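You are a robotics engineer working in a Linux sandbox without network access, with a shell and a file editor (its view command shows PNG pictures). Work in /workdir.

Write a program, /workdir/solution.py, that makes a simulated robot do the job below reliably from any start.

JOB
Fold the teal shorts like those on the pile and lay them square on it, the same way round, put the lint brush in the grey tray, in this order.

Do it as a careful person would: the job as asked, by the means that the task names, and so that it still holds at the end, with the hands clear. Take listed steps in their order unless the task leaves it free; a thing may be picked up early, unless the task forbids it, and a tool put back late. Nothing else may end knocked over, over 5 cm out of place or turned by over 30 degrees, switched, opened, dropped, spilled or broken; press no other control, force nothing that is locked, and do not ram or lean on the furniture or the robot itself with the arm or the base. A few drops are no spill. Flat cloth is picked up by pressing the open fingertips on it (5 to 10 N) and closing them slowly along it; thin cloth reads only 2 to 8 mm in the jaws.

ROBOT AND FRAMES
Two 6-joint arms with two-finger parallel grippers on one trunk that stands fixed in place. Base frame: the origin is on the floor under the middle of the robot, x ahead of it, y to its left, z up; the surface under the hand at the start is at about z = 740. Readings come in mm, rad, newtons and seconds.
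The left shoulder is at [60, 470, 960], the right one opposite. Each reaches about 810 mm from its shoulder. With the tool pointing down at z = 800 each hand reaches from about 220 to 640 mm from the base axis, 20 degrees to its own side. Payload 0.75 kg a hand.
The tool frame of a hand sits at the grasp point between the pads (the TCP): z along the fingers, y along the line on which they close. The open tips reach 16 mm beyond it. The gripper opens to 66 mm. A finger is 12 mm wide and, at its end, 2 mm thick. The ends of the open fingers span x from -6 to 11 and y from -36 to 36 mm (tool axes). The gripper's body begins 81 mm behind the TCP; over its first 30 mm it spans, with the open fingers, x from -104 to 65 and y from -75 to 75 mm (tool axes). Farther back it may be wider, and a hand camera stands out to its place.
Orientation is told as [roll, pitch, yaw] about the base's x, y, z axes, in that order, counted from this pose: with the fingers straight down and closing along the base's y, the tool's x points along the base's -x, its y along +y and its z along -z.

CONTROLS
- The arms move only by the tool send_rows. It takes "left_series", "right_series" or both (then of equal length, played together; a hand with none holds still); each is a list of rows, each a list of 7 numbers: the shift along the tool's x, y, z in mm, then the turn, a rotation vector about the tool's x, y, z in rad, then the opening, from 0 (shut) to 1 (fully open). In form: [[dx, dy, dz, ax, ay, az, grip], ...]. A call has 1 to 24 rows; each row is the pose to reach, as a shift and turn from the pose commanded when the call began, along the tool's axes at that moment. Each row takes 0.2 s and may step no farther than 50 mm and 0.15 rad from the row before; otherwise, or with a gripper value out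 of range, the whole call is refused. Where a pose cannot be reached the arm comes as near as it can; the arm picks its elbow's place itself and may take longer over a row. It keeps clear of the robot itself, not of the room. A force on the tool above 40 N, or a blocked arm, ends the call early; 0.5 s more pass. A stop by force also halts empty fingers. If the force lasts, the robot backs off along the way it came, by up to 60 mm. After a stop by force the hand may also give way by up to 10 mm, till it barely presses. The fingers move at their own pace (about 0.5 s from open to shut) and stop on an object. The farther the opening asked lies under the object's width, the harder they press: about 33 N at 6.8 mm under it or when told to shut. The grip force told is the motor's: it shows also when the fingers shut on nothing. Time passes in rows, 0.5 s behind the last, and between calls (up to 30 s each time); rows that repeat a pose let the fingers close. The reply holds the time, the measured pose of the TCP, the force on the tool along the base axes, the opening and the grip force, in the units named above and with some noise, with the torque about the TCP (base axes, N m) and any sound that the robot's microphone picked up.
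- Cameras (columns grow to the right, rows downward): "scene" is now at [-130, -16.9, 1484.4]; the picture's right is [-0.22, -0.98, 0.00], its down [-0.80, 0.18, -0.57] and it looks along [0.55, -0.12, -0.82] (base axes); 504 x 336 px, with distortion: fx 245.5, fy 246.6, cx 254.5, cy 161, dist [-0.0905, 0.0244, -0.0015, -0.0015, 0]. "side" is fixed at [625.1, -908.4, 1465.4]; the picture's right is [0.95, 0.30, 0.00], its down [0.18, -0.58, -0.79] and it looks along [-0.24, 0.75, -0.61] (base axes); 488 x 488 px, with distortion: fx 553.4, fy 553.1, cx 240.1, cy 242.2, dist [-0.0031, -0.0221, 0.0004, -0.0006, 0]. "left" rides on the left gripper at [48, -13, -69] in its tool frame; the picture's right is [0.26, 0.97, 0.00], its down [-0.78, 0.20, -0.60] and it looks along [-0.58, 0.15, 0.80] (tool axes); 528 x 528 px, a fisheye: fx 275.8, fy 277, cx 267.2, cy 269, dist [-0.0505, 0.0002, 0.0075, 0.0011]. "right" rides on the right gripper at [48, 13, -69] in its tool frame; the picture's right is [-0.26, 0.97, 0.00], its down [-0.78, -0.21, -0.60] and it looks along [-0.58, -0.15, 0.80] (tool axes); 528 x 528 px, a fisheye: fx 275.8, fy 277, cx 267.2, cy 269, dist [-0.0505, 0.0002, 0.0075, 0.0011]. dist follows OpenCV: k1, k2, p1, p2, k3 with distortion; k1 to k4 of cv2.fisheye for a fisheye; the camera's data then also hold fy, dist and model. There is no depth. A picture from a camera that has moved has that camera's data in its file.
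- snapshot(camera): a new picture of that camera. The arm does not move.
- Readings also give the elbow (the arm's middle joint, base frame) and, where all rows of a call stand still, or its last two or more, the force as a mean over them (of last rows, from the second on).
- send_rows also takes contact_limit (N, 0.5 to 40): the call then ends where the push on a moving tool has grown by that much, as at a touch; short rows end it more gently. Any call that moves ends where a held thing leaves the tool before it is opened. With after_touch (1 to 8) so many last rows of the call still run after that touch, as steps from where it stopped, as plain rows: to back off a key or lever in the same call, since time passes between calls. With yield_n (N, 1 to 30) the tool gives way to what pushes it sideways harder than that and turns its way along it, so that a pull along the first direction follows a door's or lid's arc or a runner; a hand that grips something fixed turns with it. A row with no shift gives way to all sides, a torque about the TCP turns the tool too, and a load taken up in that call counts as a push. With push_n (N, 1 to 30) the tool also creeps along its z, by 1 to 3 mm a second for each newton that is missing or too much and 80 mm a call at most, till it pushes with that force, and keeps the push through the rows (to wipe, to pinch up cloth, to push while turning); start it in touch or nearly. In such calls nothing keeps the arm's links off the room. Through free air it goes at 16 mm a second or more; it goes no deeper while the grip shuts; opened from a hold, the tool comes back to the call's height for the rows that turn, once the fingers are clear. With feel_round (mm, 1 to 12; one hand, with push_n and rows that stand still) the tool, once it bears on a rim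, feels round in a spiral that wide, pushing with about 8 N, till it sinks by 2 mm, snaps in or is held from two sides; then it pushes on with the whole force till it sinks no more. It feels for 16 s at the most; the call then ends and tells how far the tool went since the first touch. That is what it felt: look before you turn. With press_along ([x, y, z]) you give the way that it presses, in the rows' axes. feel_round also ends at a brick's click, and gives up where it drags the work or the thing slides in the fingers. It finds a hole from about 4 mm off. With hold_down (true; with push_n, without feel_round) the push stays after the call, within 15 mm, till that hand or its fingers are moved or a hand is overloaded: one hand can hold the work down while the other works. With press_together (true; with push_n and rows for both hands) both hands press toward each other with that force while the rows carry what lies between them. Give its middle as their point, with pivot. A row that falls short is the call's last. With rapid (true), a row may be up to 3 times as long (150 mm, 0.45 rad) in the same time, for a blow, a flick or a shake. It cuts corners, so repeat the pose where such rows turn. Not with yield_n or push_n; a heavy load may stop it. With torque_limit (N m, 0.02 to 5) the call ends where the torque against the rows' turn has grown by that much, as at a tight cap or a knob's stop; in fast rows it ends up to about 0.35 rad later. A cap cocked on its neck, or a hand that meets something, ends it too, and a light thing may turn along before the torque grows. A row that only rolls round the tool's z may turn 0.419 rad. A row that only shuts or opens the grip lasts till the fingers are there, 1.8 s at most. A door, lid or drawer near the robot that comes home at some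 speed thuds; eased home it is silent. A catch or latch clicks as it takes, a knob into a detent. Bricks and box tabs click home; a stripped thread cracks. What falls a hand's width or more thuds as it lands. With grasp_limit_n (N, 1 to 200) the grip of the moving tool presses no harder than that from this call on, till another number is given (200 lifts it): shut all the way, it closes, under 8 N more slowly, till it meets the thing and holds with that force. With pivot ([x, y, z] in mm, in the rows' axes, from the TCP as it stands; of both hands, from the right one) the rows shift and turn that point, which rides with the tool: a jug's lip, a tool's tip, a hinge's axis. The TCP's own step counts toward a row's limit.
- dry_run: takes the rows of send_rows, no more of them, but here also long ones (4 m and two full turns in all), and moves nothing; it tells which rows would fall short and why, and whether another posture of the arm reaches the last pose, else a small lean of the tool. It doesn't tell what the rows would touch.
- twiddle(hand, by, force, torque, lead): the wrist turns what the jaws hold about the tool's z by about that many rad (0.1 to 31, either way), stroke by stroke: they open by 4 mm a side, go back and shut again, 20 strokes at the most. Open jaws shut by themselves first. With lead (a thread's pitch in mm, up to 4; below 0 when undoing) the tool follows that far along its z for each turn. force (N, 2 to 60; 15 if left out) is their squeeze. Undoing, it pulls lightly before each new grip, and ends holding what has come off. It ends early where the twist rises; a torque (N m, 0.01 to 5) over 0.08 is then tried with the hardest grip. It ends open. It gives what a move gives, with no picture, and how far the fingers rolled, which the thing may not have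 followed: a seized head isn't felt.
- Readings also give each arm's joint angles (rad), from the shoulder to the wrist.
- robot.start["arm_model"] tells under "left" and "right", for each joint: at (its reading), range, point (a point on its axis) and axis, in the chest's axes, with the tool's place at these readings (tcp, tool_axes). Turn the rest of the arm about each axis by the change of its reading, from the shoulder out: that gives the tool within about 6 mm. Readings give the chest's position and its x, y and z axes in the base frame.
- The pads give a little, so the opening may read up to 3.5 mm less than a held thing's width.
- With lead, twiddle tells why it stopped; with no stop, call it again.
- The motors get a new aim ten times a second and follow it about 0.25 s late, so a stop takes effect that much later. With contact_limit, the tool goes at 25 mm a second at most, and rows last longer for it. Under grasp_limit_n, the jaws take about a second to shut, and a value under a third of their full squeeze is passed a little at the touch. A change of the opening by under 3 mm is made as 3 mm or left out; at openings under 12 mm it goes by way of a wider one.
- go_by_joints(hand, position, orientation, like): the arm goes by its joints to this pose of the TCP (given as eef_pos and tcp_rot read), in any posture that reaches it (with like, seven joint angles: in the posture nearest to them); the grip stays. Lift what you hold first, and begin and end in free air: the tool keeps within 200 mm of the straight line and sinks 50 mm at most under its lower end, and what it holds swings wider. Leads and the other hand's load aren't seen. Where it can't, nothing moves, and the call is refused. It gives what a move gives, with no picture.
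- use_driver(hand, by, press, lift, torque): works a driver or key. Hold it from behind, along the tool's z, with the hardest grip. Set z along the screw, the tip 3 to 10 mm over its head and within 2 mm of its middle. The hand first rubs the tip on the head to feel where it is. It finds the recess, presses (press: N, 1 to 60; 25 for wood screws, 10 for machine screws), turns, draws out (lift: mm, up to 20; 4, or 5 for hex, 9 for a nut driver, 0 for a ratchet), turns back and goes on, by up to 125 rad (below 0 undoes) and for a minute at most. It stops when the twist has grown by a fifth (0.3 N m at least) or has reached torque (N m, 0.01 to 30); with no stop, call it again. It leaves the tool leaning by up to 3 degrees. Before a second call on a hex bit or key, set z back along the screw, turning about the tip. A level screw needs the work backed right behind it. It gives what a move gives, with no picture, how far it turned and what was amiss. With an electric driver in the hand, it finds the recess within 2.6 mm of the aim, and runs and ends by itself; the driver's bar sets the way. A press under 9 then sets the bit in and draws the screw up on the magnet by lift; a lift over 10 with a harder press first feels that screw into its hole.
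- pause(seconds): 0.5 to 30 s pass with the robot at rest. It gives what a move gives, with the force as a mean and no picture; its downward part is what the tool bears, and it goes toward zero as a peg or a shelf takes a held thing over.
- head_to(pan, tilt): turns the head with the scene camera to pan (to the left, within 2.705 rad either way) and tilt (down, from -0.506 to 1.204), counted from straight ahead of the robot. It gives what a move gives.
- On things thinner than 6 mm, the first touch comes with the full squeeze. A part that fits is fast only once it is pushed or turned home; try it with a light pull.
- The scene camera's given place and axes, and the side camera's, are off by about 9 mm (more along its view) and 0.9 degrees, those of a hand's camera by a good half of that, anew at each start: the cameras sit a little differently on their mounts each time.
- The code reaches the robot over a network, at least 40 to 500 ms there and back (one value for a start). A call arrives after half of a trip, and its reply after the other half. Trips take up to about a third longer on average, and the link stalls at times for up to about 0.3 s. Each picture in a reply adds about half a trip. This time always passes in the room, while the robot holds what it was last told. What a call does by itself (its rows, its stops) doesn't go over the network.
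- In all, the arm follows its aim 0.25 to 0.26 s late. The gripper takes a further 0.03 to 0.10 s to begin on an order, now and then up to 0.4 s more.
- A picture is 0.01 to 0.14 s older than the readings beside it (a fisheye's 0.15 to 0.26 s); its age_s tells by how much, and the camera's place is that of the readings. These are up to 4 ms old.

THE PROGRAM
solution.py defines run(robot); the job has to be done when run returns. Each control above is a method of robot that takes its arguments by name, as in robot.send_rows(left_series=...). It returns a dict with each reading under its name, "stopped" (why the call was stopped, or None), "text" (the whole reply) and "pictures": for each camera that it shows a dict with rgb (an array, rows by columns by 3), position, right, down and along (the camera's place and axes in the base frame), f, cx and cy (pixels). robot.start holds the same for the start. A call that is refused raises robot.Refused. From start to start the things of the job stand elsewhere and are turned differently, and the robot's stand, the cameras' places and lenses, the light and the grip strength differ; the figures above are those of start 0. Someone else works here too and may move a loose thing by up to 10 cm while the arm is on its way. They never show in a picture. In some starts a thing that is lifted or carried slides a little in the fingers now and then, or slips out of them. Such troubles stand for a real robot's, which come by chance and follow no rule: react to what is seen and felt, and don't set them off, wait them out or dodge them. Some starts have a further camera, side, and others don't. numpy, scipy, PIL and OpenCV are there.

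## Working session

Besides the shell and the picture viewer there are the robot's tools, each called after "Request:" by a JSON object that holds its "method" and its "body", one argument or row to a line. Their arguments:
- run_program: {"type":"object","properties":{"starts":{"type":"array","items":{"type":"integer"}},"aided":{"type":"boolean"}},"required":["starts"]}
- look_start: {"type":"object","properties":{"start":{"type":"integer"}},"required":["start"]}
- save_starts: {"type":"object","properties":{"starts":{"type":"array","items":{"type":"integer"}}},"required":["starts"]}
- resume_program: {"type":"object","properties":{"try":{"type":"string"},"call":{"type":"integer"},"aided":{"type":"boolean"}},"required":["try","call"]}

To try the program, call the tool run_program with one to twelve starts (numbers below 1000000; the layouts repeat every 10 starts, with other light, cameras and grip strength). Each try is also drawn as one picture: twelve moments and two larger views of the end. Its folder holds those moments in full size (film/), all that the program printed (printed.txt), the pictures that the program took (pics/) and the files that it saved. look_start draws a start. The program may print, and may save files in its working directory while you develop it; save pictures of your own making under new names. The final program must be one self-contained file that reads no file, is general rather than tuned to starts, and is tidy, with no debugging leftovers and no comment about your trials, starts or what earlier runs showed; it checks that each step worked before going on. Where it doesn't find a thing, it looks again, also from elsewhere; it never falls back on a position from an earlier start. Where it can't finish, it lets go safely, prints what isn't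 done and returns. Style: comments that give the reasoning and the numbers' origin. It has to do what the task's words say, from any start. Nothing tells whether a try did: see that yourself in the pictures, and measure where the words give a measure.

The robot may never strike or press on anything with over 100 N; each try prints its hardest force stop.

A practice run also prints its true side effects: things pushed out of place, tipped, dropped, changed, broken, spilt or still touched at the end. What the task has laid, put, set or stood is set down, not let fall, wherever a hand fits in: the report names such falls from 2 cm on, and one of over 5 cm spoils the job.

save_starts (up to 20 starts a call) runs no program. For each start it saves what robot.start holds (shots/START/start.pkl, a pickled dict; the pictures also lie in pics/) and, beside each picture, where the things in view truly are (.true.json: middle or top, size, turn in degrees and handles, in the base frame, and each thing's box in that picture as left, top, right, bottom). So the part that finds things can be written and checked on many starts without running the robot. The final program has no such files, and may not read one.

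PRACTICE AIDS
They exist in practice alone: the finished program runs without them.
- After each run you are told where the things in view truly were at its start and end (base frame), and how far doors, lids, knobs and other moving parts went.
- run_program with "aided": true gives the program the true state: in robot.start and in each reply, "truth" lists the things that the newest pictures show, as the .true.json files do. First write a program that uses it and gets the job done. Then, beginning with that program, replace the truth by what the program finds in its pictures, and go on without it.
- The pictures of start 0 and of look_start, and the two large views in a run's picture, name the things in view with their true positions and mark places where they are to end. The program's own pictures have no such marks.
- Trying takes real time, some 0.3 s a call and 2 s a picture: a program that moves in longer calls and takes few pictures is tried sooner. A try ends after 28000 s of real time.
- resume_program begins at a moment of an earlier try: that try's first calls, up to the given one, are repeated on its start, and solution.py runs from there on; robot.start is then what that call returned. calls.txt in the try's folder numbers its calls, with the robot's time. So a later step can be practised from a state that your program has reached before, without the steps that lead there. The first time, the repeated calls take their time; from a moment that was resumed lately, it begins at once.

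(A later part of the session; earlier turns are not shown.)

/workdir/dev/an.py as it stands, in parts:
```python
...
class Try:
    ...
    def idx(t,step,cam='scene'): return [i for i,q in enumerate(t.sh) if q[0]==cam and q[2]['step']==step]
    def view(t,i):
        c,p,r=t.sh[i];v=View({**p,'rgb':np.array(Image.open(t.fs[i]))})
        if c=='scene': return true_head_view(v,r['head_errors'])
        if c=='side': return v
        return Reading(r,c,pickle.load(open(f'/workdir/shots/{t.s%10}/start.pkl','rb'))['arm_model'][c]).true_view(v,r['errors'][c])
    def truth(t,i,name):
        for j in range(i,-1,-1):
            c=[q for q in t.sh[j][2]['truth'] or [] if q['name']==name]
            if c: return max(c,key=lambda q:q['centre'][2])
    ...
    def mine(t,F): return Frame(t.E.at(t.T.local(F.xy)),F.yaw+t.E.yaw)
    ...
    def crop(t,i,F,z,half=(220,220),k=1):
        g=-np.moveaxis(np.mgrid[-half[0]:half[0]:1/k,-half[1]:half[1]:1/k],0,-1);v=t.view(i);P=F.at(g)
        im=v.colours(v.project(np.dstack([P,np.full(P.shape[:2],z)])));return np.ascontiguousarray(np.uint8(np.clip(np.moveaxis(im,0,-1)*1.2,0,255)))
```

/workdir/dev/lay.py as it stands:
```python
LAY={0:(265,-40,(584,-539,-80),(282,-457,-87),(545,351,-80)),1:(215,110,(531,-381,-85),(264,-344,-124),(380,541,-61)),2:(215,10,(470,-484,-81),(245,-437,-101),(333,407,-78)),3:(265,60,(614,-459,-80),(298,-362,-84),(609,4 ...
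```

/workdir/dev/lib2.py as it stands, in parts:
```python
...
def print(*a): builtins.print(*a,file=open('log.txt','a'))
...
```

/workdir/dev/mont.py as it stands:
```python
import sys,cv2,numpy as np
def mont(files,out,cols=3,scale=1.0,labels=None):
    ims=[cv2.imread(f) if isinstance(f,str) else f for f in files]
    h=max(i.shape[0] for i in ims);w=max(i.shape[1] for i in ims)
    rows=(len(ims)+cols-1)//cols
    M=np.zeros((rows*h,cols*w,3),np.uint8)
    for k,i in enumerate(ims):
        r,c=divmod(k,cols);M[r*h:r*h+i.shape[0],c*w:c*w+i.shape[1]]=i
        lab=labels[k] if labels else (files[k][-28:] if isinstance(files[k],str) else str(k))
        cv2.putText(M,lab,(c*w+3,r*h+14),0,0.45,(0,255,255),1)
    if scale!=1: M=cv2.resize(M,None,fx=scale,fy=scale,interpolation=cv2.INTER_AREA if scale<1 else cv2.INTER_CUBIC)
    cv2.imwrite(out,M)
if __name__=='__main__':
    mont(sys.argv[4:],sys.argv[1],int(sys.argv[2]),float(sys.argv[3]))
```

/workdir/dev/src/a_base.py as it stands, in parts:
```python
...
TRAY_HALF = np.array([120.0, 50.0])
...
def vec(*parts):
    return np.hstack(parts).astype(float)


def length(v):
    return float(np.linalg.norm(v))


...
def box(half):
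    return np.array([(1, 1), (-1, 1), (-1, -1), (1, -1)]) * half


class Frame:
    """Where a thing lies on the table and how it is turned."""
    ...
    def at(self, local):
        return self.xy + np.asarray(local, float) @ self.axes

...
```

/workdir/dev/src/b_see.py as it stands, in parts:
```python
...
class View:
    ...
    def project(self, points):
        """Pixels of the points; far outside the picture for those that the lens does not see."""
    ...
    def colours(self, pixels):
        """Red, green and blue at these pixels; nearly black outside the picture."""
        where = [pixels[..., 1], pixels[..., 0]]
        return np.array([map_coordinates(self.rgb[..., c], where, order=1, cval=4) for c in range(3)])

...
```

```bash
cd /workdir; sed -n '/> lay_on_pile/,/< lay_on_pile/p' runs/014_start3/log.txt | cut -c1-130 | head -44;  sed -n '/> slide_pile/,/< slide_pile/p' runs/014_start3/log.txt | cut -c1-130 | head -30
```

```text
> lay_on_pile  F(735,294,-0.2) [-10.2  -1.4] F(476,-223,17.1)
> pinch  
      [118.0] l 15  [460.4 284.4 802. ] e [ 5.  15.2 -3.5] F [-6.5  3.   1.1] w 47.2 0.0 
      [118.0] r 15  [451.5  23.  800.6] e [ -3.2 -15.5  -4.9] F [ -9.7 -11.7   1.1] w 47.2 0.1 
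      [118.8] l 1  [459.5 266.4 763.6] e [ 4.1 -2.8  2.1] F [ 0.6 -0.5  3.2] w 47.2 0.1 
      [118.8] r 1  [459.2  38.  766.6] e [ 4.5 -0.5  5.1] F [1.7 2.1 2.1] w 47.2 0.1 
      [119.8] l 2  [454.8 267.5 755.1] e [-0.6 -1.6  0.6] F [ 0.7 -0.2  2.9] w 47.2 0.0 
      [119.8] r 2  [454.9  40.8 754.2] e [ 0.2  2.2 -0.3] F [2.  1.8 3.1] w 47.2 0.1 
      [121.5] l 3  [454.7 268.1 743.9] e [-0.1  0.6  0.4] F [ 0.4 -0.7  5.1] w 46.0 0.1 
      [121.5] r 3  [455.   40.7 747.8] e [ 0.2 -0.   4.3] F [-5.8 -8.1  8.6] w 46.0 0.0 
      [122.9] l 4 P [456.  267.9 742.3] e [ 1.3 -0.2 -1.5] F [-0.9  0.  11.2] w 45.6 0.1 
      [122.9] r 4 P [455.3  41.1 747.6] e [ 0.3  0.4 -0.2] F [ -9.3 -10.4  10.5] w 46.0 0.0 
      [124.3] l 4 P [455.9 267.9 742.3] e [-0.1  0.   0. ] F [ 0.9 -1.7  9.8] w 45.6 0.1 
      [124.3] r 4 P [455.1  41.5 747.7] e [-0.2  0.4  0.1] F [-7.7 -9.8 10. ] w 46.0 0.1 
      [126.3] l 1  [457.  268.2 742.6] e [1.1 0.3 0.3] F [ 1.2 -1.5  8.9] w 11.3 22.8 
      [126.3] r 1  [456.4  43.1 748.2] e [1.2 1.6 0.5] F [-1.3 -2.3  7.7] w 5.1 14.1 
      [127.6] r 1  [456.4  43.3 748.2] e [ 0.   0.1 -0.1] F [-0.5 -1.5  7.5] w 5.5 8.0 
      [128.6] r 1  [456.4  43.3 748.2] e [0. 0. 0.] F [-1.1 -2.3  7.2] w 4.3 22.8 
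      [129.8] l 3  [448.  269.9 754.3] e [ -9.1   1.7 -16.4] F [ 0.7 -2.6 -6.1] w 11.3 21.7 
      [129.8] r 3  [447.6  40.8 752.2] e [ -8.8  -2.5 -24. ] F [10.2 12.7 -5.6] w 4.3 22.9 
< pinch None
      [133.0] l 13  [ 468.3  237.  1053.1] e [ 0.  -0.8 -6.9] F [ 1.8 -3.2 -6.4] w 10.9 21.2 
      [133.0] r 13  [ 468.4   11.5 1050.5] e [-6.   2.8 -9.5] F [ 1.7  4.9 -3.9] w 4.3 23.0 
   #30 SH [[466,-32,857],[357,268,742],[467,286,741],[484,75,793]] n[517,208,800] top1071 B(298,-362,751,-84,t0) P(473,-224,16) P(
      [137.4] l 18  [ 589.4  -47.8 1063.3] e [5.6 2.1 8.3] F [-10.9   9.6  -4.4] w 8.2 14.9 
      [137.4] r 18  [ 645.1 -260.  1070.2] e [-5.8  9.  15.2] F [-15.3  -2.3  -5.4] w 4.3 22.2 
   #32 SH [[660,-303,879],[484,37,742],[619,62,741],[637,-209,810]] n[619,-74,806] top1082 B(298,-362,751,-84,t0) P(473,-224,16) P
      [141.4] l 15  [463.7 -92.5 928.9] e [ 4.3 -4.5 -3.1] F [ 3.4 -7.9 -1.6] w 8.6 15.3 
      [141.4] r 15  [ 530.1 -306.   926.2] e [ 3.4  1.1 -5.8] F [9.2 8.  0.7] w 4.3 22.7 
   #34 SH [[583,-334,765],[483,35,741],[616,75,742],[635,-213,741]] n[637,-101,743] top943 B(298,-362,751,-84,t0) P(473,-224,16) P
      [144.8] l 13  [ 343.7 -128.2  820.6] e [ 8.5 -2.  18.6] F [ 2.9 -5.8  2.2] w 8.6 14.8 
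      [144.8] r 13  [ 407.3 -345.   806.7] e [4.9 0.3 4.7] F [ 4.4  9.8 -0.7] w 4.3 22.9 
   #36 SH [[570,-335,774],[483,35,741],[624,33,743],[629,-219,779]] n[600,-128,817] top834 B(298,-362,751,-84,t0) P(473,-224,16) P
      [146.3] l 3  [ 324.4 -131.7  791.6] e [ 3.6 -1.1  3.6] F [ 4.1 -8.7  2.7] w 8.6 15.4 
      [146.3] r 3  [ 389.8 -350.2  792. ] e [ 1.7 -0.6  4. ] F [ 0.6 11.2  2.8] w 4.3 22.9 
   #38 SH [[565,-340,774],[482,35,741],[612,30,743],[616,-222,783]] n[577,-126,834] top839 B(298,-362,751,-84,t0) P(473,-224,16) P
      [147.3] l 1  [ 321.8 -130.5  788.1] e [0.9 0.  0.1] F [ 2.1 -2.6  2.8] w 8.6 15.4 
      [147.3] r 1  [ 388.5 -348.9  789.4] e [0.5 0.7 1.4] F [-3.3  7.1  3.2] w 4.3 23.0 
   #40 SH [[565,-340,774],[482,36,741],[610,29,743],[614,-222,784]] n[574,-125,836] top841 B(298,-362,751,-84,t0) P(473,-224,16) P
      [149.5] l 1  [ 317.5 -127.6  781.6] e [-4.3  2.9 -6.5] F [-2.   4.6  2.7] w 35.5 0.1 
      [149.5] r 1  [ 387.1 -343.9  789.8] e [-1.4  5.   0.3] F [-1.1  0.7  0.2] w 36.3 0.0 
      [150.9] l 4  [ 292.9 -128.7  826.5] e [ -0.6   6.3 -25.1] F [ 1.4 -1.5 -6.1] w 35.5 0.1 
      [150.9] r 4  [ 366.3 -367.9  854.1] e [  3.1 -16.6  -5.6] F [ 6.7  2.7 -4. ] w 36.3 0.0 
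      [155.1] l 18  [ 273.9  577.9 1008.3] e [-16.1  -9.6  -1.7] F [-3.6 -3.  -2.6] w 65.5 0.0 
> slide_pile  F(617,-456,10.4) F(470,-210,20.0) 772.0 15.0
> drag  right F(617,-456,10.4) F(470,-210,20.0) [-17.4  46.9] 772.0 15.8
      [96.2] r 9  [ 585.1 -424.7  838.1] e [ -6.  -11.9  -3.9] F [-11.4  -2.3  -0.5] w 65.9 0.0 
      [97.2] r 2  [ 594.4 -414.4  792.4] e [ 3.4 -1.6  4.4] F [2.  0.2 2.3] w 65.9 0.0 
      [98.2] r 2  [ 591.1 -412.8  781.8] e [0.1 0.  0.8] F [ 2.2 -0.4  3.8] w 65.9 0.1 
      [99.4] r 3  [ 591.6 -412.8  773.2] e [ 0.5 -0.1  3.2] F [3.4 0.5 3. ] w 65.9 0.0 
      [100.8] r 4 P [ 591.7 -412.6  772.1] e [ 0.1  0.2 -1.1] F [-0.5 -0.3  8.6] w 65.9 0.1 
      [102.2] r 4 P [ 591.8 -412.7  771.9] e [ 0.1 -0.  -0.2] F [-0.5 -0.4  8. ] w 65.9 0.1 
      [107.6] r 24 P [ 477.8 -228.9  770.4] e [ 13.6 -15.4  -1.5] F [ 9.9 -0.8  8.8] w 64.7 0.0 
      [109.2] r 5 P [ 448.4 -186.   770.8] e [ 10.8 -14.1  -1.1] F [-3.4 -8.2 10.4] w 65.1 0.0 
      [110.2] r 2 P [ 440.4 -173.4  770. ] e [ 2.8 -1.5 -1.9] F [9.3 1.9 8.7] w 65.9 0.3 
      [113.6] r 14  [ 296.5 -569.6 1002. ] e [ 6.5 17.9 -8. ] F [ 0.5 -0.7 -4.7] w 65.9 0.0 
< drag None
   #27 SH [[263,-21,758],[255,-25,742],[720,74,744],[725,92,757]] n[735,272,747] top765 B(298,-362,751,-84,t0) T(609,457,33)
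< find_pile F(476,-223,17.1)
< slide_pile F(476,-223,17.1)
```

```bash
cd /workdir/dev; python3 - <<'E'
from an import *
fs=[]
for s in range(10):
    t=Try('014',s);I=t.idx('put_brush_in_tray');i=I[-1];q=t.truth(i,'grey tray');F=t.mine(Frame(q['centre'][:2],q['yaw']+90))
    im=t.crop(i,F,766,(160,100),1);cv2.polylines(im,[np.int32(((160,100)-box(TRAY_HALF))[:,::-1])],True,(255,255,0));fs.append(im)
    b=t.truth(i,'lint brush');B=t.mine(Frame(b['centre'][:2],b['yaw']));v=t.view(i);print(s,v.colours(v.project(vec(B.at((-45,0)),765)[None])).T,v.colours(v.project(vec(F.at((0,38)),750)[None])).T,end=' ')
    tr=[]
    for c,p,r in t.sh:
        for q in r['truth']:
            if q['name']=='lint brush' and (not tr or length(vec(q['centre'])-tr[-1])>8): tr.append(vec(q['centre']))
    print(*tr)
Image.fromarray(np.vstack([np.hstack(fs[:5]),np.hstack(fs[5:])])).save('m.png')
E
```

```text
0 [[129.  67.  68.]] [[66. 67. 67.]] [ 282. -457.  751.] [342.  -6. 751.] [347.  83. 751.] [542. 356. 793.] [554. 355. 755.]
1 [[201. 184. 172.]] [[43. 44. 45.]] [ 264. -344.  751.] [343.   2. 751.] [388. 526. 784.] [394. 553. 767.]
2 [[136.  57.  61.]] [[67. 67. 67.]] [ 245. -437.  751.] [335.  -8. 751.] [347. 406. 792.] [370. 390. 767.]
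3 [[128.  68.  69.]] [[67. 65. 65.]] [ 298. -362.  751.] [344.  -4. 755.] [606. 460. 789.] [620. 465. 755.]
4 [[130.  68.  70.]] [[61. 61. 62.]] [ 282. -419.  751.] [339.   3. 751.] [484. 526. 789.] [462. 519. 755.]
5 [[120.  64.  64.]] [[63. 63. 63.]] [ 354. -441.  751.] [ 280. -536.  751.] [334.  -3. 751.] [565. 514. 794.] [572. 508. 755.]
6 [[121.  62.  64.]] [[61. 61. 62.]] [ 250. -435.  751.] [336.  -4. 751.] [548. 504. 799.] [546. 489. 755.]
7 [[129.  66.  67.]] [[64. 64. 64.]] [ 387. -326.  751.] [ 279. -538.  751.] [326.  -4. 751.] [445. 562. 794.] [442. 539. 755.]
8 [[141.  71.  72.]] [[74. 73. 72.]] [ 285. -400.  751.] [339.  -5. 751.] [407. 528. 792.] [415. 517. 755.]
9 [[123.  60.  62.]] [[63. 62. 62.]] [ 284. -496.  751.] [342.  -5. 751.] [390. 448. 792.] [397. 454. 755.]
```

View /workdir/dev/m.png

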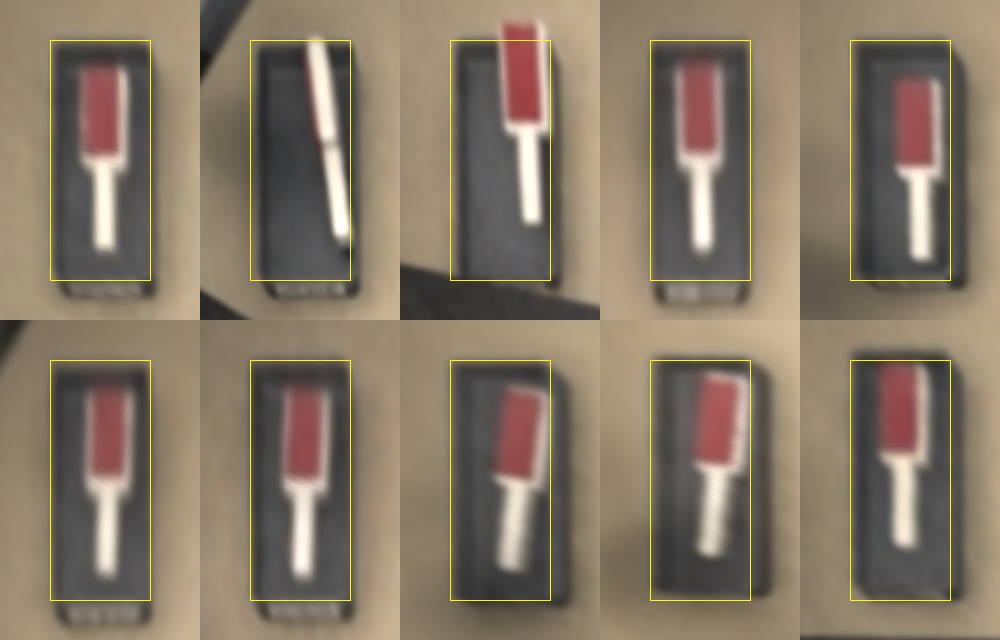

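```bash
cd /workdir/dev; cat build.sh; cat src/a_base.py; cat src/b_see.py
```

```text
cd /workdir/dev; cat src/a_base.py src/b_see.py src/c_arm.py src/d_job.py > final.py
if [ "$1" = dev ]; then cat final.py src/z_dev.py $2 > ../solution.py; else cp final.py ../solution.py; fi
python3 -m py_compile ../solution.py; wc -l final.py
"""Fold the teal shorts, lay them on their pile, then put the lint brush in the grey tray.

The shorts only keep their shape when two hands carry them, and the left hand cannot reach
the pile where it stands. So the pile is slid towards the middle, takes the shorts, and is
slid back to its place. The brush is within reach of one hand and the tray of the other, so
the brush is set down once between them.

Lengths are in mm and angles in degrees, in the base frame. A hand's place is always that of
the point between its fingertips.
"""
import copy
from collections import namedtuple

import cv2
import numpy as np
from scipy.ndimage import map_coordinates
from scipy.optimize import least_squares
from scipy.spatial.transform import Rotation

# ---------------------------------------------------------------- the things and the robot

TABLE = 740.0
CLOTH = TABLE + 2.5  # top of one layer

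# Half of the open shorts as (distance below the waistband, distance from the middle seam):
# down the side seam, along the hem and up the inside of the leg. Measured in top views.
SIDE = np.array([(0, 197), (40, 198), (60, 210), (100, 231), (140, 249), (180, 263), (220, 274),
                 (260, 282), (285, 285), (305, 297), (480, 317)], float)
INSEAM = np.array([(480, 37), (330, 21), (305, 16), (294, 8), (288, 0)], float)
LENGTH = SIDE[-1, 0]

# The pairs on the pile are folded left half onto right half, then across with the legs under.
# In the pile's own axes x points to the waistband and y to the middle seam.
PILE_HALF = np.array([139.0, 158.5])
PILE_TOP = TABLE + 32
PILE_OUTLINE = np.array([(136, 157), (-136, 157), (-136, -124), (63, -147), (63, -58), (95, -35), (136, -35)], float)
LOWER_PAIR = ((-6, 5.5), -3)  # the lower pair's shift and turn against the upper one
CREASE = 280.0  # below the waistband: gives the pile's depth of 278

BRUSH_HALF = np.array([92.5, 23.0])  # its x points along the handle
BRUSH_PAD = -44.5  # middle of the red pad, along x
BRUSH_NECK = 20.0  # the handle, just clear of the head
TRAY_HALF = np.array([120.0, 50.0])
TRAY_RIM = TABLE + 28
TRAY_FLOOR = TABLE + 4

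HANDS = ("left", "right")
SHOULDER = {"left": np.array([60.0, 470, 960]), "right": np.array([60.0, -470, 960])}
TIP = 16.0  # the fingertips lie this far beyond the TCP
WRIST = 216.0  # and this far beyond the wrist's centre (from the arm model)
WRIST_REACH = 585.0  # the wrist gets 606 from the shoulder, but follows badly near that
OPEN = 66.0
UP = np.array([0.0, 0, 1])
FINGERS_DOWN = np.diag([-1.0, 1, -1])
# Corners of the gripper's body from the fingertips, in tool axes. The arm will not bring them
# nearer to its own stand than STAND_X.
BODY = np.array([(x, y, -97.0) for x in (-104, 65) for y in (-75, 75)])
STAND_X = 172.0


class GiveUp(Exception):
    """A step has failed."""


class Stopped(GiveUp):
    """A move was cut short: by force, or because something left the fingers."""


# ---------------------------------------------------------------- geometry

def vec(*parts):
    return np.hstack(parts).astype(float)


def length(v):
    return float(np.linalg.norm(v))


def heading(v):
    return float(np.degrees(np.arctan2(v[1], v[0])))


def spin(rotation_vector):
    return Rotation.from_rotvec(np.radians(rotation_vector)).as_matrix()


def wrap(angle, period=360):
    return (angle + period / 2) % period - period / 2


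def box(half):
    return np.array([(1, 1), (-1, 1), (-1, -1), (1, -1)]) * half


class Frame:
    """Where a thing lies on the table and how it is turned."""

    def __init__(self, xy, yaw):
        self.xy, self.yaw = vec(xy), float(yaw)
        c, s = np.cos(np.radians(yaw)), np.sin(np.radians(yaw))
        self.axes = np.array([[c, s], [-s, c]])

    def at(self, local):
        return self.xy + np.asarray(local, float) @ self.axes

    def local(self, xy):
        return (np.asarray(xy, float) - self.xy) @ self.axes.T

    def towards(self, other, part):
        return Frame(self.xy + part * (other.xy - self.xy), self.yaw + part * (other.yaw - self.yaw))

    def gap(self, half, points):
        """How far the nearest of the points is outside a rectangle that lies here."""
        return float((np.abs(self.local(points)) - half).max(axis=-1).min())


def trace(corners, step=8.0, closed=True):
    """Points along an anticlockwise outline, with their outward normals."""
    corners = np.asarray(corners, float)
    ends = np.roll(corners, -1, axis=0) if closed else corners[1:]
    points, normals = [], []
    for a, b in zip(corners, ends):
        count = max(1, int(length(b - a) / step))
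        points += [a + (b - a) * (i + 0.5) / count for i in range(count)]
        normals += [np.array([b[1] - a[1], a[0] - b[0]]) / length(b - a)] * count
    return np.array(points), np.array(normals)


# The shorts' own axes start in the middle of the waistband; the legs run along -x.
LEFT_HALF = np.vstack([SIDE, INSEAM]) * (-1, 1)
RIGHT_HALF = LEFT_HALF[::-1] * (1, -1)
OPEN_OUTLINE = np.vstack([LEFT_HALF, RIGHT_HALF[1:]])
FOLDED_OUTLINE = np.vstack([RIGHT_HALF, (0, 0)])


def half_width(below_waistband):
    return float(np.interp(below_waistband, *SIDE.T))


def tool(yaw=0.0, tilt=0.0):
    """Fingers down, closing along y at yaw 0; tilt swings their tips out along the yaw."""
    return spin((0, 0, yaw)) @ spin((0, -tilt, 0)) @ FINGERS_DOWN


def in_reach(hand, tip, axes):
    return length(tip - WRIST * axes[:, 2] - SHOULDER[hand]) < WRIST_REACH


def leaning(hand, tip, axes, least=0):
    """These tool axes, leant away from the shoulder as far as it takes to reach."""
    pivot = np.cross(tip - SHOULDER[hand], UP)
    for angle in range(least, 71):
        leant = spin(pivot / length(pivot) * angle) @ axes
        if in_reach(hand, tip, leant):
            break
    return leant


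def least_tilt(hand, *places):
    """The least tilt that reaches all these (tip, yaw); it leaves both fingertips at one height."""
    for tilt in sorted(range(-45, 46), key=abs):
        if all(in_reach(hand, tip, tool(yaw, tilt)) for tip, yaw in places):
            return tilt
    raise GiveUp(f"a place is out of the {hand} hand's reach")


def level_tips(hand, tip, yaw):
    return tool(yaw, least_tilt(hand, (tip, yaw)))


# ---------------------------------------------------------------- seeing

MAP_ORIGIN = np.array([100.0, -790.0])  # top views cover the whole table
MAP_STEP = 3.0
MAP_SHAPE = (280, 527)
TABLE_COLOUR = np.array([160, 145, 120], np.float32)


class View:
    """A picture together with the place of the camera that took it."""

    def __init__(self, picture):
        self.lens = picture
        self.position = vec(picture["position"])
        self.axes = np.array([picture["right"], picture["down"], picture["along"]], float)
        # Colour is judged by ratios, which shadows leave alone; +4 keeps black from being noisy.
        self.rgb = cv2.GaussianBlur(picture["rgb"][..., :3].astype(np.float32), (0, 0), 0.8) + 4
        # Each camera has its own cast and exposure: scale them so that the table is always alike.
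        grid = np.mgrid[250:850:15, -650:650:15].reshape(2, -1).T
        rgb = self.colours(self.project(np.column_stack([grid, np.full(len(grid), TABLE)])))
        table = rgb[:, (np.abs(tealness(rgb) + 0.15) < 0.3) & (rgb[1] > 75)]
        if table.size > 60:
            self.rgb *= TABLE_COLOUR / np.median(table, axis=1)

    def moved(self, turn, position):
        view = copy.copy(self)
        view.axes, view.position = self.axes @ turn.T, position
        return view

    def project(self, points):
        """Pixels of the points; far outside the picture for those that the lens does not see."""
        x, y, z = np.moveaxis((points - self.position) @ self.axes.T, -1, 0)
        k = self.lens["dist"]
        if self.lens["model"] == "fisheye":
            r = np.hypot(x, y) + 1e-9
            angle = np.arctan2(r, z)
            scale = angle * np.polyval([k[3], k[2], k[1], k[0], 1], angle ** 2) / r
            u, v, seen = x * scale, y * scale, angle < 1.4
        else:
            a, b = x / np.maximum(z, 1), y / np.maximum(z, 1)
            r2 = a * a + b * b
            scale = np.polyval([k[4], k[1], k[0], 1], r2)
            u = a * scale + 2 * k[2] * a * b + k[3] * (r2 + 2 * a * a)
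            v = b * scale + 2 * k[3] * a * b + k[2] * (r2 + 2 * b * b)
            seen = r2 < 3
        pixels = np.stack([self.lens["f"] * u + self.lens["cx"], self.lens["fy"] * v + self.lens["cy"]], -1)
        return np.where(seen[..., None], pixels, -1e4)

    def colours(self, pixels):
        """Red, green and blue at these pixels; nearly black outside the picture."""
        where = [pixels[..., 1], pixels[..., 0]]
        return np.array([map_coordinates(self.rgb[..., c], where, order=1, cval=4) for c in range(3)])

    def top_view(self, height):
        grid = MAP_ORIGIN + MAP_STEP * np.moveaxis(np.indices(MAP_SHAPE), 0, -1)
        return self.colours(self.project(np.dstack([grid, np.full(MAP_SHAPE, height)])))

    def teal_edges(self, points, normals, radius):
        """Look across an expected outline, `radius` pixels each way, for where teal meets table."""
        pixels = self.project(points)
        along = self.project(points + np.cross(normals, UP)) - pixels
        across = along[:, ::-1] * (1, -1) / (np.linalg.norm(along, axis=1, keepdims=True) + 1e-9)
        across *= np.sign(((self.project(points + normals) - pixels) * across).sum(1))[:, None]
        offsets = np.arange(-radius - 2, radius + 2.1, 0.25)
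        rgb = self.colours(pixels[:, None] + offsets[None, :, None] * across[:, None])
        # The step is placed by a measure that is linear in the light, so blur does not shift it.
        excess = (rgb[1] + rgb[2]) / 2 - rgb[0]
        drop = (excess[:, :-16] - excess[:, 16:]) * is_teal(rgb)[:, :-16] * is_table(rgb)[:, 16:]
        found = drop.max(1) > 25
        weights = np.maximum(drop - 0.8 * drop.max(1, keepdims=True), 0)
        weights *= np.abs(np.arange(drop.shape[1]) - drop.argmax(1)[:, None]) < 8
        offset = (weights * offsets[8:-8]).sum(1) / (weights.sum(1) + 1e-9)
        return found, (pixels + offset[:, None] * across)[found], across[found]


def tealness(rgb):
    """About 0.8 on the shorts, 0 on anything grey and -0.2 on the table."""
    return np.log(np.sqrt(rgb[1] * rgb[2]) / rgb[0])


def is_teal(rgb):
    return (tealness(rgb) > 0.3) & (rgb[1] > 45)


def is_table(rgb):
    """Not teal, and brighter than the black robot and the tray."""
    return (tealness(rgb) < 0.15) & (rgb[0] > 80)


def best_match(evidence, outline, yaws, near=None, within=0):
    """Where an outline best fits a top view that is +1 on the thing, -1 off it, 0 where unknown.

    The inside and a rim of 24 mm round it count alike, so part of a larger patch scores badly.
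    The score is 1 at best.
    """
    radius = int(np.linalg.norm(outline, axis=1).max() / MAP_STEP) + 10
    grid = MAP_ORIGIN + MAP_STEP * np.moveaxis(np.indices(MAP_SHAPE), 0, -1)
    allowed = 1 if near is None else np.linalg.norm(grid - near, axis=-1) < within
    best = (-1, None)
    for yaw in yaws:
        inside = np.zeros((2 * radius + 1,) * 2, np.uint8)
        corners = Frame((0, 0), yaw).at(outline)[:, ::-1] / MAP_STEP + radius
        cv2.fillPoly(inside, [np.int32(np.round(corners * 16))], 1, shift=4)
        rim = cv2.dilate(inside, cv2.getStructuringElement(cv2.MORPH_ELLIPSE, (17, 17))) - inside
        pattern = np.float32(inside / inside.sum() - rim / rim.sum()) / 2
        score = cv2.filter2D(np.float32(evidence), -1, pattern, borderType=cv2.BORDER_CONSTANT) * allowed
        cell = np.unravel_index(score.argmax(), MAP_SHAPE)
        if score[cell] > best[0]:
            best = (float(score[cell]), Frame(grid[cell], yaw))
    return best


def teal_evidence(view, height):
    rgb = view.top_view(height)
    return is_teal(rgb) * 1.0 - is_table(rgb)


def fit_edges(model, guess, spread, radii):
    """Adjust the numbers of a model till its outlines lie on the teal edges in the pictures.

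    model(numbers) gives (view, points, normals) for each picture; spread says how far off the
    guess may be. Returns the numbers and, for each picture, which points lie on an edge.
    """
    guess = numbers = vec(guess)
    for radius in radii:
        edges = [view.teal_edges(points, normals, radius) for view, points, normals in model(numbers)]

        def misses(trial):
            return [((view.project(points[found]) - pixels) * across).sum(1)
                    for (view, points, _), (found, pixels, across) in zip(model(trial), edges)]

        def cost(trial):
            # Cauchy's loss drops wrong edges; neighbours err alike, so each counts a third.
            miss, scale = np.hstack(misses(trial)), max(1.0, radius / 4)
            robust = np.sign(miss) * scale * np.sqrt(np.log1p((miss / scale) ** 2))
            return vec(robust / 3, (trial - guess) / spread)

        numbers = least_squares(cost, numbers, x_scale=spread, diff_step=None, ftol=1e-3).x
    on_edge = []
    for (found, _, _), miss in zip(edges, misses(numbers)):
        found[found] = np.abs(miss) < 2.5
        on_edge.append(found)
    return numbers, on_edge


def placed(frame, points, normals, height):
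    """An outline laid out on the table, in three dimensions."""
    return (np.column_stack([frame.at(points), np.broadcast_to(height, len(points))]),
            np.column_stack([normals @ frame.axes, np.zeros(len(points))]))


def find_shorts(view, outline, least_score=0.6):
    score, frame = best_match(teal_evidence(view, CLOTH), outline + (LENGTH / 2, 0), range(-30, 31, 2))
    return Frame(frame.at((LENGTH / 2, 0)), frame.yaw) if score > least_score else None


def fit_right_half(view, guess, radii):
    """The half that stays on the table, by its hem, side seam and waistband."""
    points, normals = trace(np.vstack([RIGHT_HALF[3:], (0, -60)]), closed=False)
    numbers, _ = fit_edges(lambda n: [(view, *placed(Frame(n[:2], n[2]), points, normals, CLOTH))],
                           vec(guess.xy, guess.yaw), vec(30, 30, 5), radii)
    return Frame(numbers[:2], numbers[2])


def fit_fold(view, shorts):
    """How far the fold lies left of the middle seam, at the waistband and at the crotch."""
    part = np.linspace(0.05, 0.95, 30)

    def model(numbers):
        points = np.column_stack([-INSEAM[-1, 0] * part, np.interp(part, (0, 1), numbers)])
        return [(view, *placed(shorts, points, np.tile((0.0, 1), (len(part), 1)), CLOTH + 4))]

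    numbers, (on_edge,) = fit_edges(model, (10, 10), vec(60, 60), (14, 6, 3))
    return numbers if on_edge.sum() >= 10 else None


def find_folded_shorts(view):
    """The shorts folded once: the lower half's place, and the fold's offsets from its seam."""
    shorts = find_shorts(view, FOLDED_OUTLINE)
    if shorts is None:
        return None
    shorts = fit_right_half(view, shorts, (6, 3, 2))
    offsets = fit_fold(view, shorts)
    return None if offsets is None else (shorts, offsets)


def find_pile(view, top=PILE_TOP, near=None):
    score, frame = best_match(teal_evidence(view, (TABLE + top) / 2), PILE_OUTLINE, range(-45, 55, 3), near, 200)
    if score < 0.55:
        return None
    points, normals = trace(PILE_OUTLINE)
    # Sides that face the camera show the foot of the lower pair, the others the pile's top.
    facing = ((view.position[:2] - frame.at(points)) * (normals @ frame.axes)).sum(1) > 0
    points[facing] = Frame(*LOWER_PAIR).at(points[facing])
    heights = np.where(facing, TABLE + 9, top - 9)  # the edges are rounded
    numbers, _ = fit_edges(lambda n: [(view, *placed(Frame(n[:2], n[2]), points, normals, heights))],
                           vec(frame.xy, frame.yaw), vec(30, 30, 10), (6, 3, 2))
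    return Frame(numbers[:2], numbers[2])


def find_brush(view):
    """The red pad gives place and line; the white handle tells which way round it lies."""
    rgb = view.top_view(TABLE + 21)
    red = (np.log(rgb[0] / rgb[1]) > 0.6) & (rgb[0] > 60)
    _, labels, stats, _ = cv2.connectedComponentsWithStats(np.uint8(red))
    areas = stats[1:, cv2.CC_STAT_AREA] * MAP_STEP ** 2
    if not len(areas) or not 1500 < areas.max() < 5000:
        return None
    cells = MAP_ORIGIN + MAP_STEP * np.argwhere(labels == 1 + areas.argmax())
    line = heading(np.linalg.eigh(np.cov(cells.T))[1][:, 1])
    handle = np.column_stack([np.linspace(60, 115, 12), np.zeros(12)])

    def whiteness(yaw):
        spots = np.column_stack([Frame(cells.mean(0), yaw).at(handle), np.full(12, TABLE + 12)])
        return np.mean(view.colours(view.project(spots)).min(0))

    pad = Frame(cells.mean(0), max((line, line + 180), key=whiteness))
    return Frame(pad.at((-BRUSH_PAD, 0)), wrap(pad.yaw))


def find_tray(view, height, near=None):
    """The tray is a grey oblong on the yellowish table."""
    rgb = view.top_view(height)
    blueness = np.log(rgb[2] / rgb[0])
    table = is_table(rgb) & (blueness < np.percentile(blueness[is_table(rgb)], 20) + 0.15)
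    grey = ~table & ~is_teal(rgb) & (rgb[1] > 12) & (rgb[0] < 1.3 * rgb[1])
    score, frame = best_match(grey * 1.0 - table, box(TRAY_HALF), range(-90, 90, 3), near, 140)
    return frame if score > 0.55 else None
```

```bash
cd /workdir/dev; cat src/c_arm.py
```

```text
# ---------------------------------------------------------------- the arms

# How far off each arm may be: six joint zeros, its camera's turn and shift on the mount, and a
# shift of the whole arm. The tool's 2 to 6 degrees stem mostly from the three wrist joints.
ARM_SPREAD = vec(1.2, 1, 1.5, 3, 3, 3.5, [0.5] * 3, [4] * 3, [7] * 3)
HEAD_SPREAD = vec([0.8] * 3, [8] * 3)
HEAD_TILT = 0.9  # rad; shows the whole table
# From where the hands look at the shorts: x, y from their middle seam, z, yaw and lean.
LOOKOUTS = {"left": [(300, 280, 930, 0, 0), (420, 200, 950, -90, 10), (520, 120, 1000, -90, 30),
                     (400, 40, 900, 0, 30), (330, 330, 980, -45, 0)],
            "right": [(330, -330, 930, 60, 0), (430, -300, 950, 90, 10), (560, -330, 1000, 90, 20),
                      (330, -400, 980, 0, 0), (440, -100, 900, 20, 35)]}


class Reading:
    """One arm's reading, and what its errors make of it."""

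    def __init__(self, reply, hand, model):
        self.tcp = vec(reply[hand + "_eef_pos"])
        self.axes = Rotation.from_euler("xyz", reply[hand + "_tcp_rot"]).as_matrix() @ FINGERS_DOWN
        turn, shift = np.eye(3), vec(reply["chest position"])
        self.joint_axes, self.levers = [], []
        for angle, zero, axis, point in zip(reply[hand + "_joint angles"], model["at"], model["axis"], model["point"]):
            if any(axis):  # the list holds one joint that this arm does not have
                axis, point = turn @ axis, turn @ point + shift
                self.joint_axes.append(axis)
                self.levers.append(np.cross(axis, self.tcp - point))
                step = spin(axis * np.degrees(angle - zero))
                turn, shift = step @ turn, step @ (shift - point) + point

    def true(self, errors):
        """The turn from the read to the true tool axes, and the true TCP."""
        return spin(errors[:6] @ self.joint_axes), self.tcp + np.radians(errors[:6]) @ self.levers + errors[12:]

    def true_view(self, view, errors):
        turn, tcp = self.true(errors)
        return view.moved(turn @ spin(self.axes @ errors[6:9]),
                          tcp + turn @ (view.position - self.tcp + self.axes @ errors[9:12]))


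def true_head_view(view, errors):
    return view.moved(spin(errors[:3]), view.position + errors[3:])




# Where a hand is to go and how wide it is to open (mm); what is left out stays as it is.
Goal = namedtuple("Goal", "tip axes opening", defaults=(None, None, None))


class Rig:
    """The robot, addressed in true places: its readings, put right by the errors found."""

    def __init__(self, robot):
        self.robot = robot
        self.reply = robot.start
        self.errors = {hand: np.zeros(len(ARM_SPREAD)) for hand in HANDS}
        self.head_errors = np.zeros(len(HEAD_SPREAD))
        self.opening = dict.fromkeys(HANDS, OPEN)

    def reading(self, hand):
        return Reading(self.reply, hand, self.robot.start["arm_model"][hand])

    def now(self, hand):
        reading = self.reading(hand)
        turn, tcp = reading.true(self.errors[hand])
        axes = turn @ reading.axes
        return Goal(tcp + TIP * axes[:, 2], axes, self.opening[hand])

    def tip(self, hand):
        return self.now(hand).tip

    def width(self, hand):
        return self.reply[hand + "_width"]

    def squeeze(self, hand):
        return self.reply[hand + "_finger_force"]

    def picture(self, camera):
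        if camera in HANDS:  # these pictures are up to 0.26 s old, so the arm must have come to rest
            self.reply = self.robot.pause(seconds=0.5)
        return View(self.robot.snapshot(camera=camera)["pictures"][camera])

    def look(self, camera="scene"):
        view = self.picture(camera)
        if camera in HANDS:
            return self.reading(camera).true_view(view, self.errors[camera])
        return true_head_view(view, self.head_errors)

    def go(self, goals, pace=45, least_rows=1, push=None):
        """Move the hands together through their goals, in straight lines at `pace` mm a row.

        Rows count from where the hand is read to be, so each call also makes up for the sag
        and friction that the last one left.
        """
        goals = {hand: path if isinstance(path, list) else [path] for hand, path in goals.items()}
        paths = {hand: [self.now(hand)] for hand in goals}
        for stage in zip(*goals.values()):
            legs = {hand: (path[-1], Goal(*(old if new is None else new for old, new in zip(path[-1], goal))))
                    for (hand, path), goal in zip(paths.items(), stage)}
            turns = {hand: Rotation.from_matrix(a.axes.T @ b.axes).as_rotvec() for hand, (a, b) in legs.items()}
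            # 0.14 rad a row is just under the limit of 0.15.
            count = int(np.ceil(max(least_rows, *(length(b.tip - a.tip) / pace for a, b in legs.values()),
                                    *(length(turn) / 0.14 for turn in turns.values()))))
            for hand, (a, b) in legs.items():
                paths[hand] += [Goal(a.tip + part * (b.tip - a.tip), a.axes @ spin(np.degrees(part * turns[hand])),
                                     a.opening + part * (b.opening - a.opening))
                                for part in np.arange(1, count + 1) / count]
        for first in range(0, len(next(iter(paths.values()))) - 1, 24):
            self.send({hand: path[first:first + 25] for hand, path in paths.items()}, push)

    def send(self, paths, push):
        arguments = {}
        for hand, (start, *path) in paths.items():
            # The errors turn the tool, but hardly the way that it moves: shifts use the read axes.
            read_axes = self.reading(hand).true(self.errors[hand])[0].T @ start.axes
            arguments[hand + "_series"] = [
                vec((goal.tip - start.tip - TIP * (goal.axes - start.axes)[:, 2]) @ read_axes,
                    Rotation.from_matrix(start.axes.T @ goal.axes).as_rotvec(),
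                    np.clip(goal.opening / OPEN, 0, 1)).tolist() for goal in path]
            self.opening[hand] = path[-1].opening
            if push:
                arguments.update(push_n=push, press_along=(-UP @ read_axes).tolist())
        self.reply = self.robot.send_rows(**arguments)
        if self.reply["stopped"]:
            raise Stopped(self.reply["stopped"])

    def settle(self, goals, within=2.5, **options):
        """Go, and go again while the soft joints leave a hand short of its goal."""
        for _ in range(3):
            self.go(goals, least_rows=2, **options)
            if all(length(self.tip(hand) - goal.tip) < within for hand, goal in goals.items()):
                break

    def shift(self, hands, by, **options):
        self.go({hand: Goal(self.tip(hand) + by) for hand in hands}, **options)

    def park(self, hands=HANDS):
        """Up and out to the side, clear of everything and out of the head's view of the table."""
        self.go({hand: [Goal(vec(self.tip(hand)[:2], max(self.tip(hand)[2], TABLE + 130))),
                        Goal(vec(290, SHOULDER[hand][1] * 1.25, 1010), FINGERS_DOWN, OPEN)] for hand in hands})

    def hover(self, goals, height):
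        self.go({hand: goal._replace(tip=goal.tip + height * UP) for hand, goal in goals.items()})

    def press(self, goals, force):
        """Set the open fingertips on a surface from just above it and press them on."""
        self.hover(goals, 16)
        self.settle({hand: goal._replace(tip=goal.tip + 9 * UP) for hand, goal in goals.items()})
        self.go({hand: Goal(vec(self.tip(hand)[:2], goal.tip[2] - 2)) for hand, goal in goals.items()}, least_rows=3)
        for _ in range(5):  # the push builds up slowly: wait till the tips sink no more
            before = {hand: self.tip(hand)[2] for hand in goals}
            self.go(dict.fromkeys(goals, Goal()), least_rows=4, push=force)
            if all(abs(self.tip(hand)[2] - before[hand]) < 1 and before[hand] < goal.tip[2] + 10
                   for hand, goal in goals.items()):
                break

    def shut(self, hands):
        """Fingers that rub on something can stall at a weak grip; shutting anew brings the full one."""
        self.go(dict.fromkeys(hands, Goal(opening=0)))
        for _ in range(3):
            weak = [hand for hand in hands if self.squeeze(hand) < 15]  # a full grip reads 20 N or more
            if not weak:
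                break
            self.go(dict.fromkeys(weak, Goal(opening=3.3)))
            self.go(dict.fromkeys(weak, Goal(opening=0)))

    def holds_cloth(self, hand):
        return self.width(hand) >= 1.2  # cloth reads 2 mm or more, empty fingers 0


def search(rig, what, find):
    """Look for a thing; if it is not seen, look again with the hands away and the head turned."""
    found = find(rig.look())
    if found is None:
        rig.park([hand for hand in HANDS if rig.opening[hand] > 0] or HANDS)
        for pan in (0.3, -0.3, 0):
            rig.reply = rig.robot.head_to(pan=pan, tilt=HEAD_TILT)
            found = found or find(rig.look())
    if found is None:
        raise GiveUp(f"cannot see {what}")
    return found


def calibrate(rig):
    """Find the errors of both arms and of the head, and with them the shorts' place.

    The flat shorts have a known outline, so they serve as the target: all cameras must agree
    on it. The hands look from the kinds of posture in which they will work.
    """
    rig.reply = rig.robot.head_to(pan=0, tilt=HEAD_TILT)
    rig.park()
    shorts = search(rig, "the shorts", lambda view: find_shorts(view, OPEN_OUTLINE))
    head, shots = rig.picture("scene"), []
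    for stands in zip(*LOOKOUTS.values()):
        goals = {}
        for hand, (x, y, z, yaw, lean) in zip(HANDS, stands):
            tip = vec(x, shorts.xy[1] + y, z)
            goals[hand] = Goal(tip, leaning(hand, tip, tool(yaw), lean))
        rig.go(goals)
        shots += [(hand, rig.picture(hand), rig.reading(hand)) for hand in HANDS]
    points, normals = trace(OPEN_OUTLINE)

    def unpack(numbers):
        place, head_errors, *arm_errors = np.split(numbers, [3, 9, 9 + len(ARM_SPREAD)])
        return Frame(place[:2], place[2]), head_errors, dict(zip(HANDS, arm_errors))

    def model(numbers):
        frame, head_errors, errors = unpack(numbers)
        views = [true_head_view(head, head_errors)]
        views += [reading.true_view(view, errors[hand]) for hand, view, reading in shots]
        outline = placed(frame, points, normals, CLOTH)
        return [(view, *outline) for view in views]

    spread = vec(30, 30, 3, HEAD_SPREAD, ARM_SPREAD, ARM_SPREAD)
    # 6 degrees of error are 30 pixels; the search narrows as the fit improves.
    numbers, on_edge = fit_edges(model, vec(shorts.xy, shorts.yaw, 0 * spread[3:]), spread, (36, 24, 12, 6, 3))
    if np.median([found.mean() for found in on_edge]) < 0.2:
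        raise GiveUp("the cameras do not agree on the shorts' outline")
    shorts, rig.head_errors, rig.errors = unpack(numbers)
    return shorts
```

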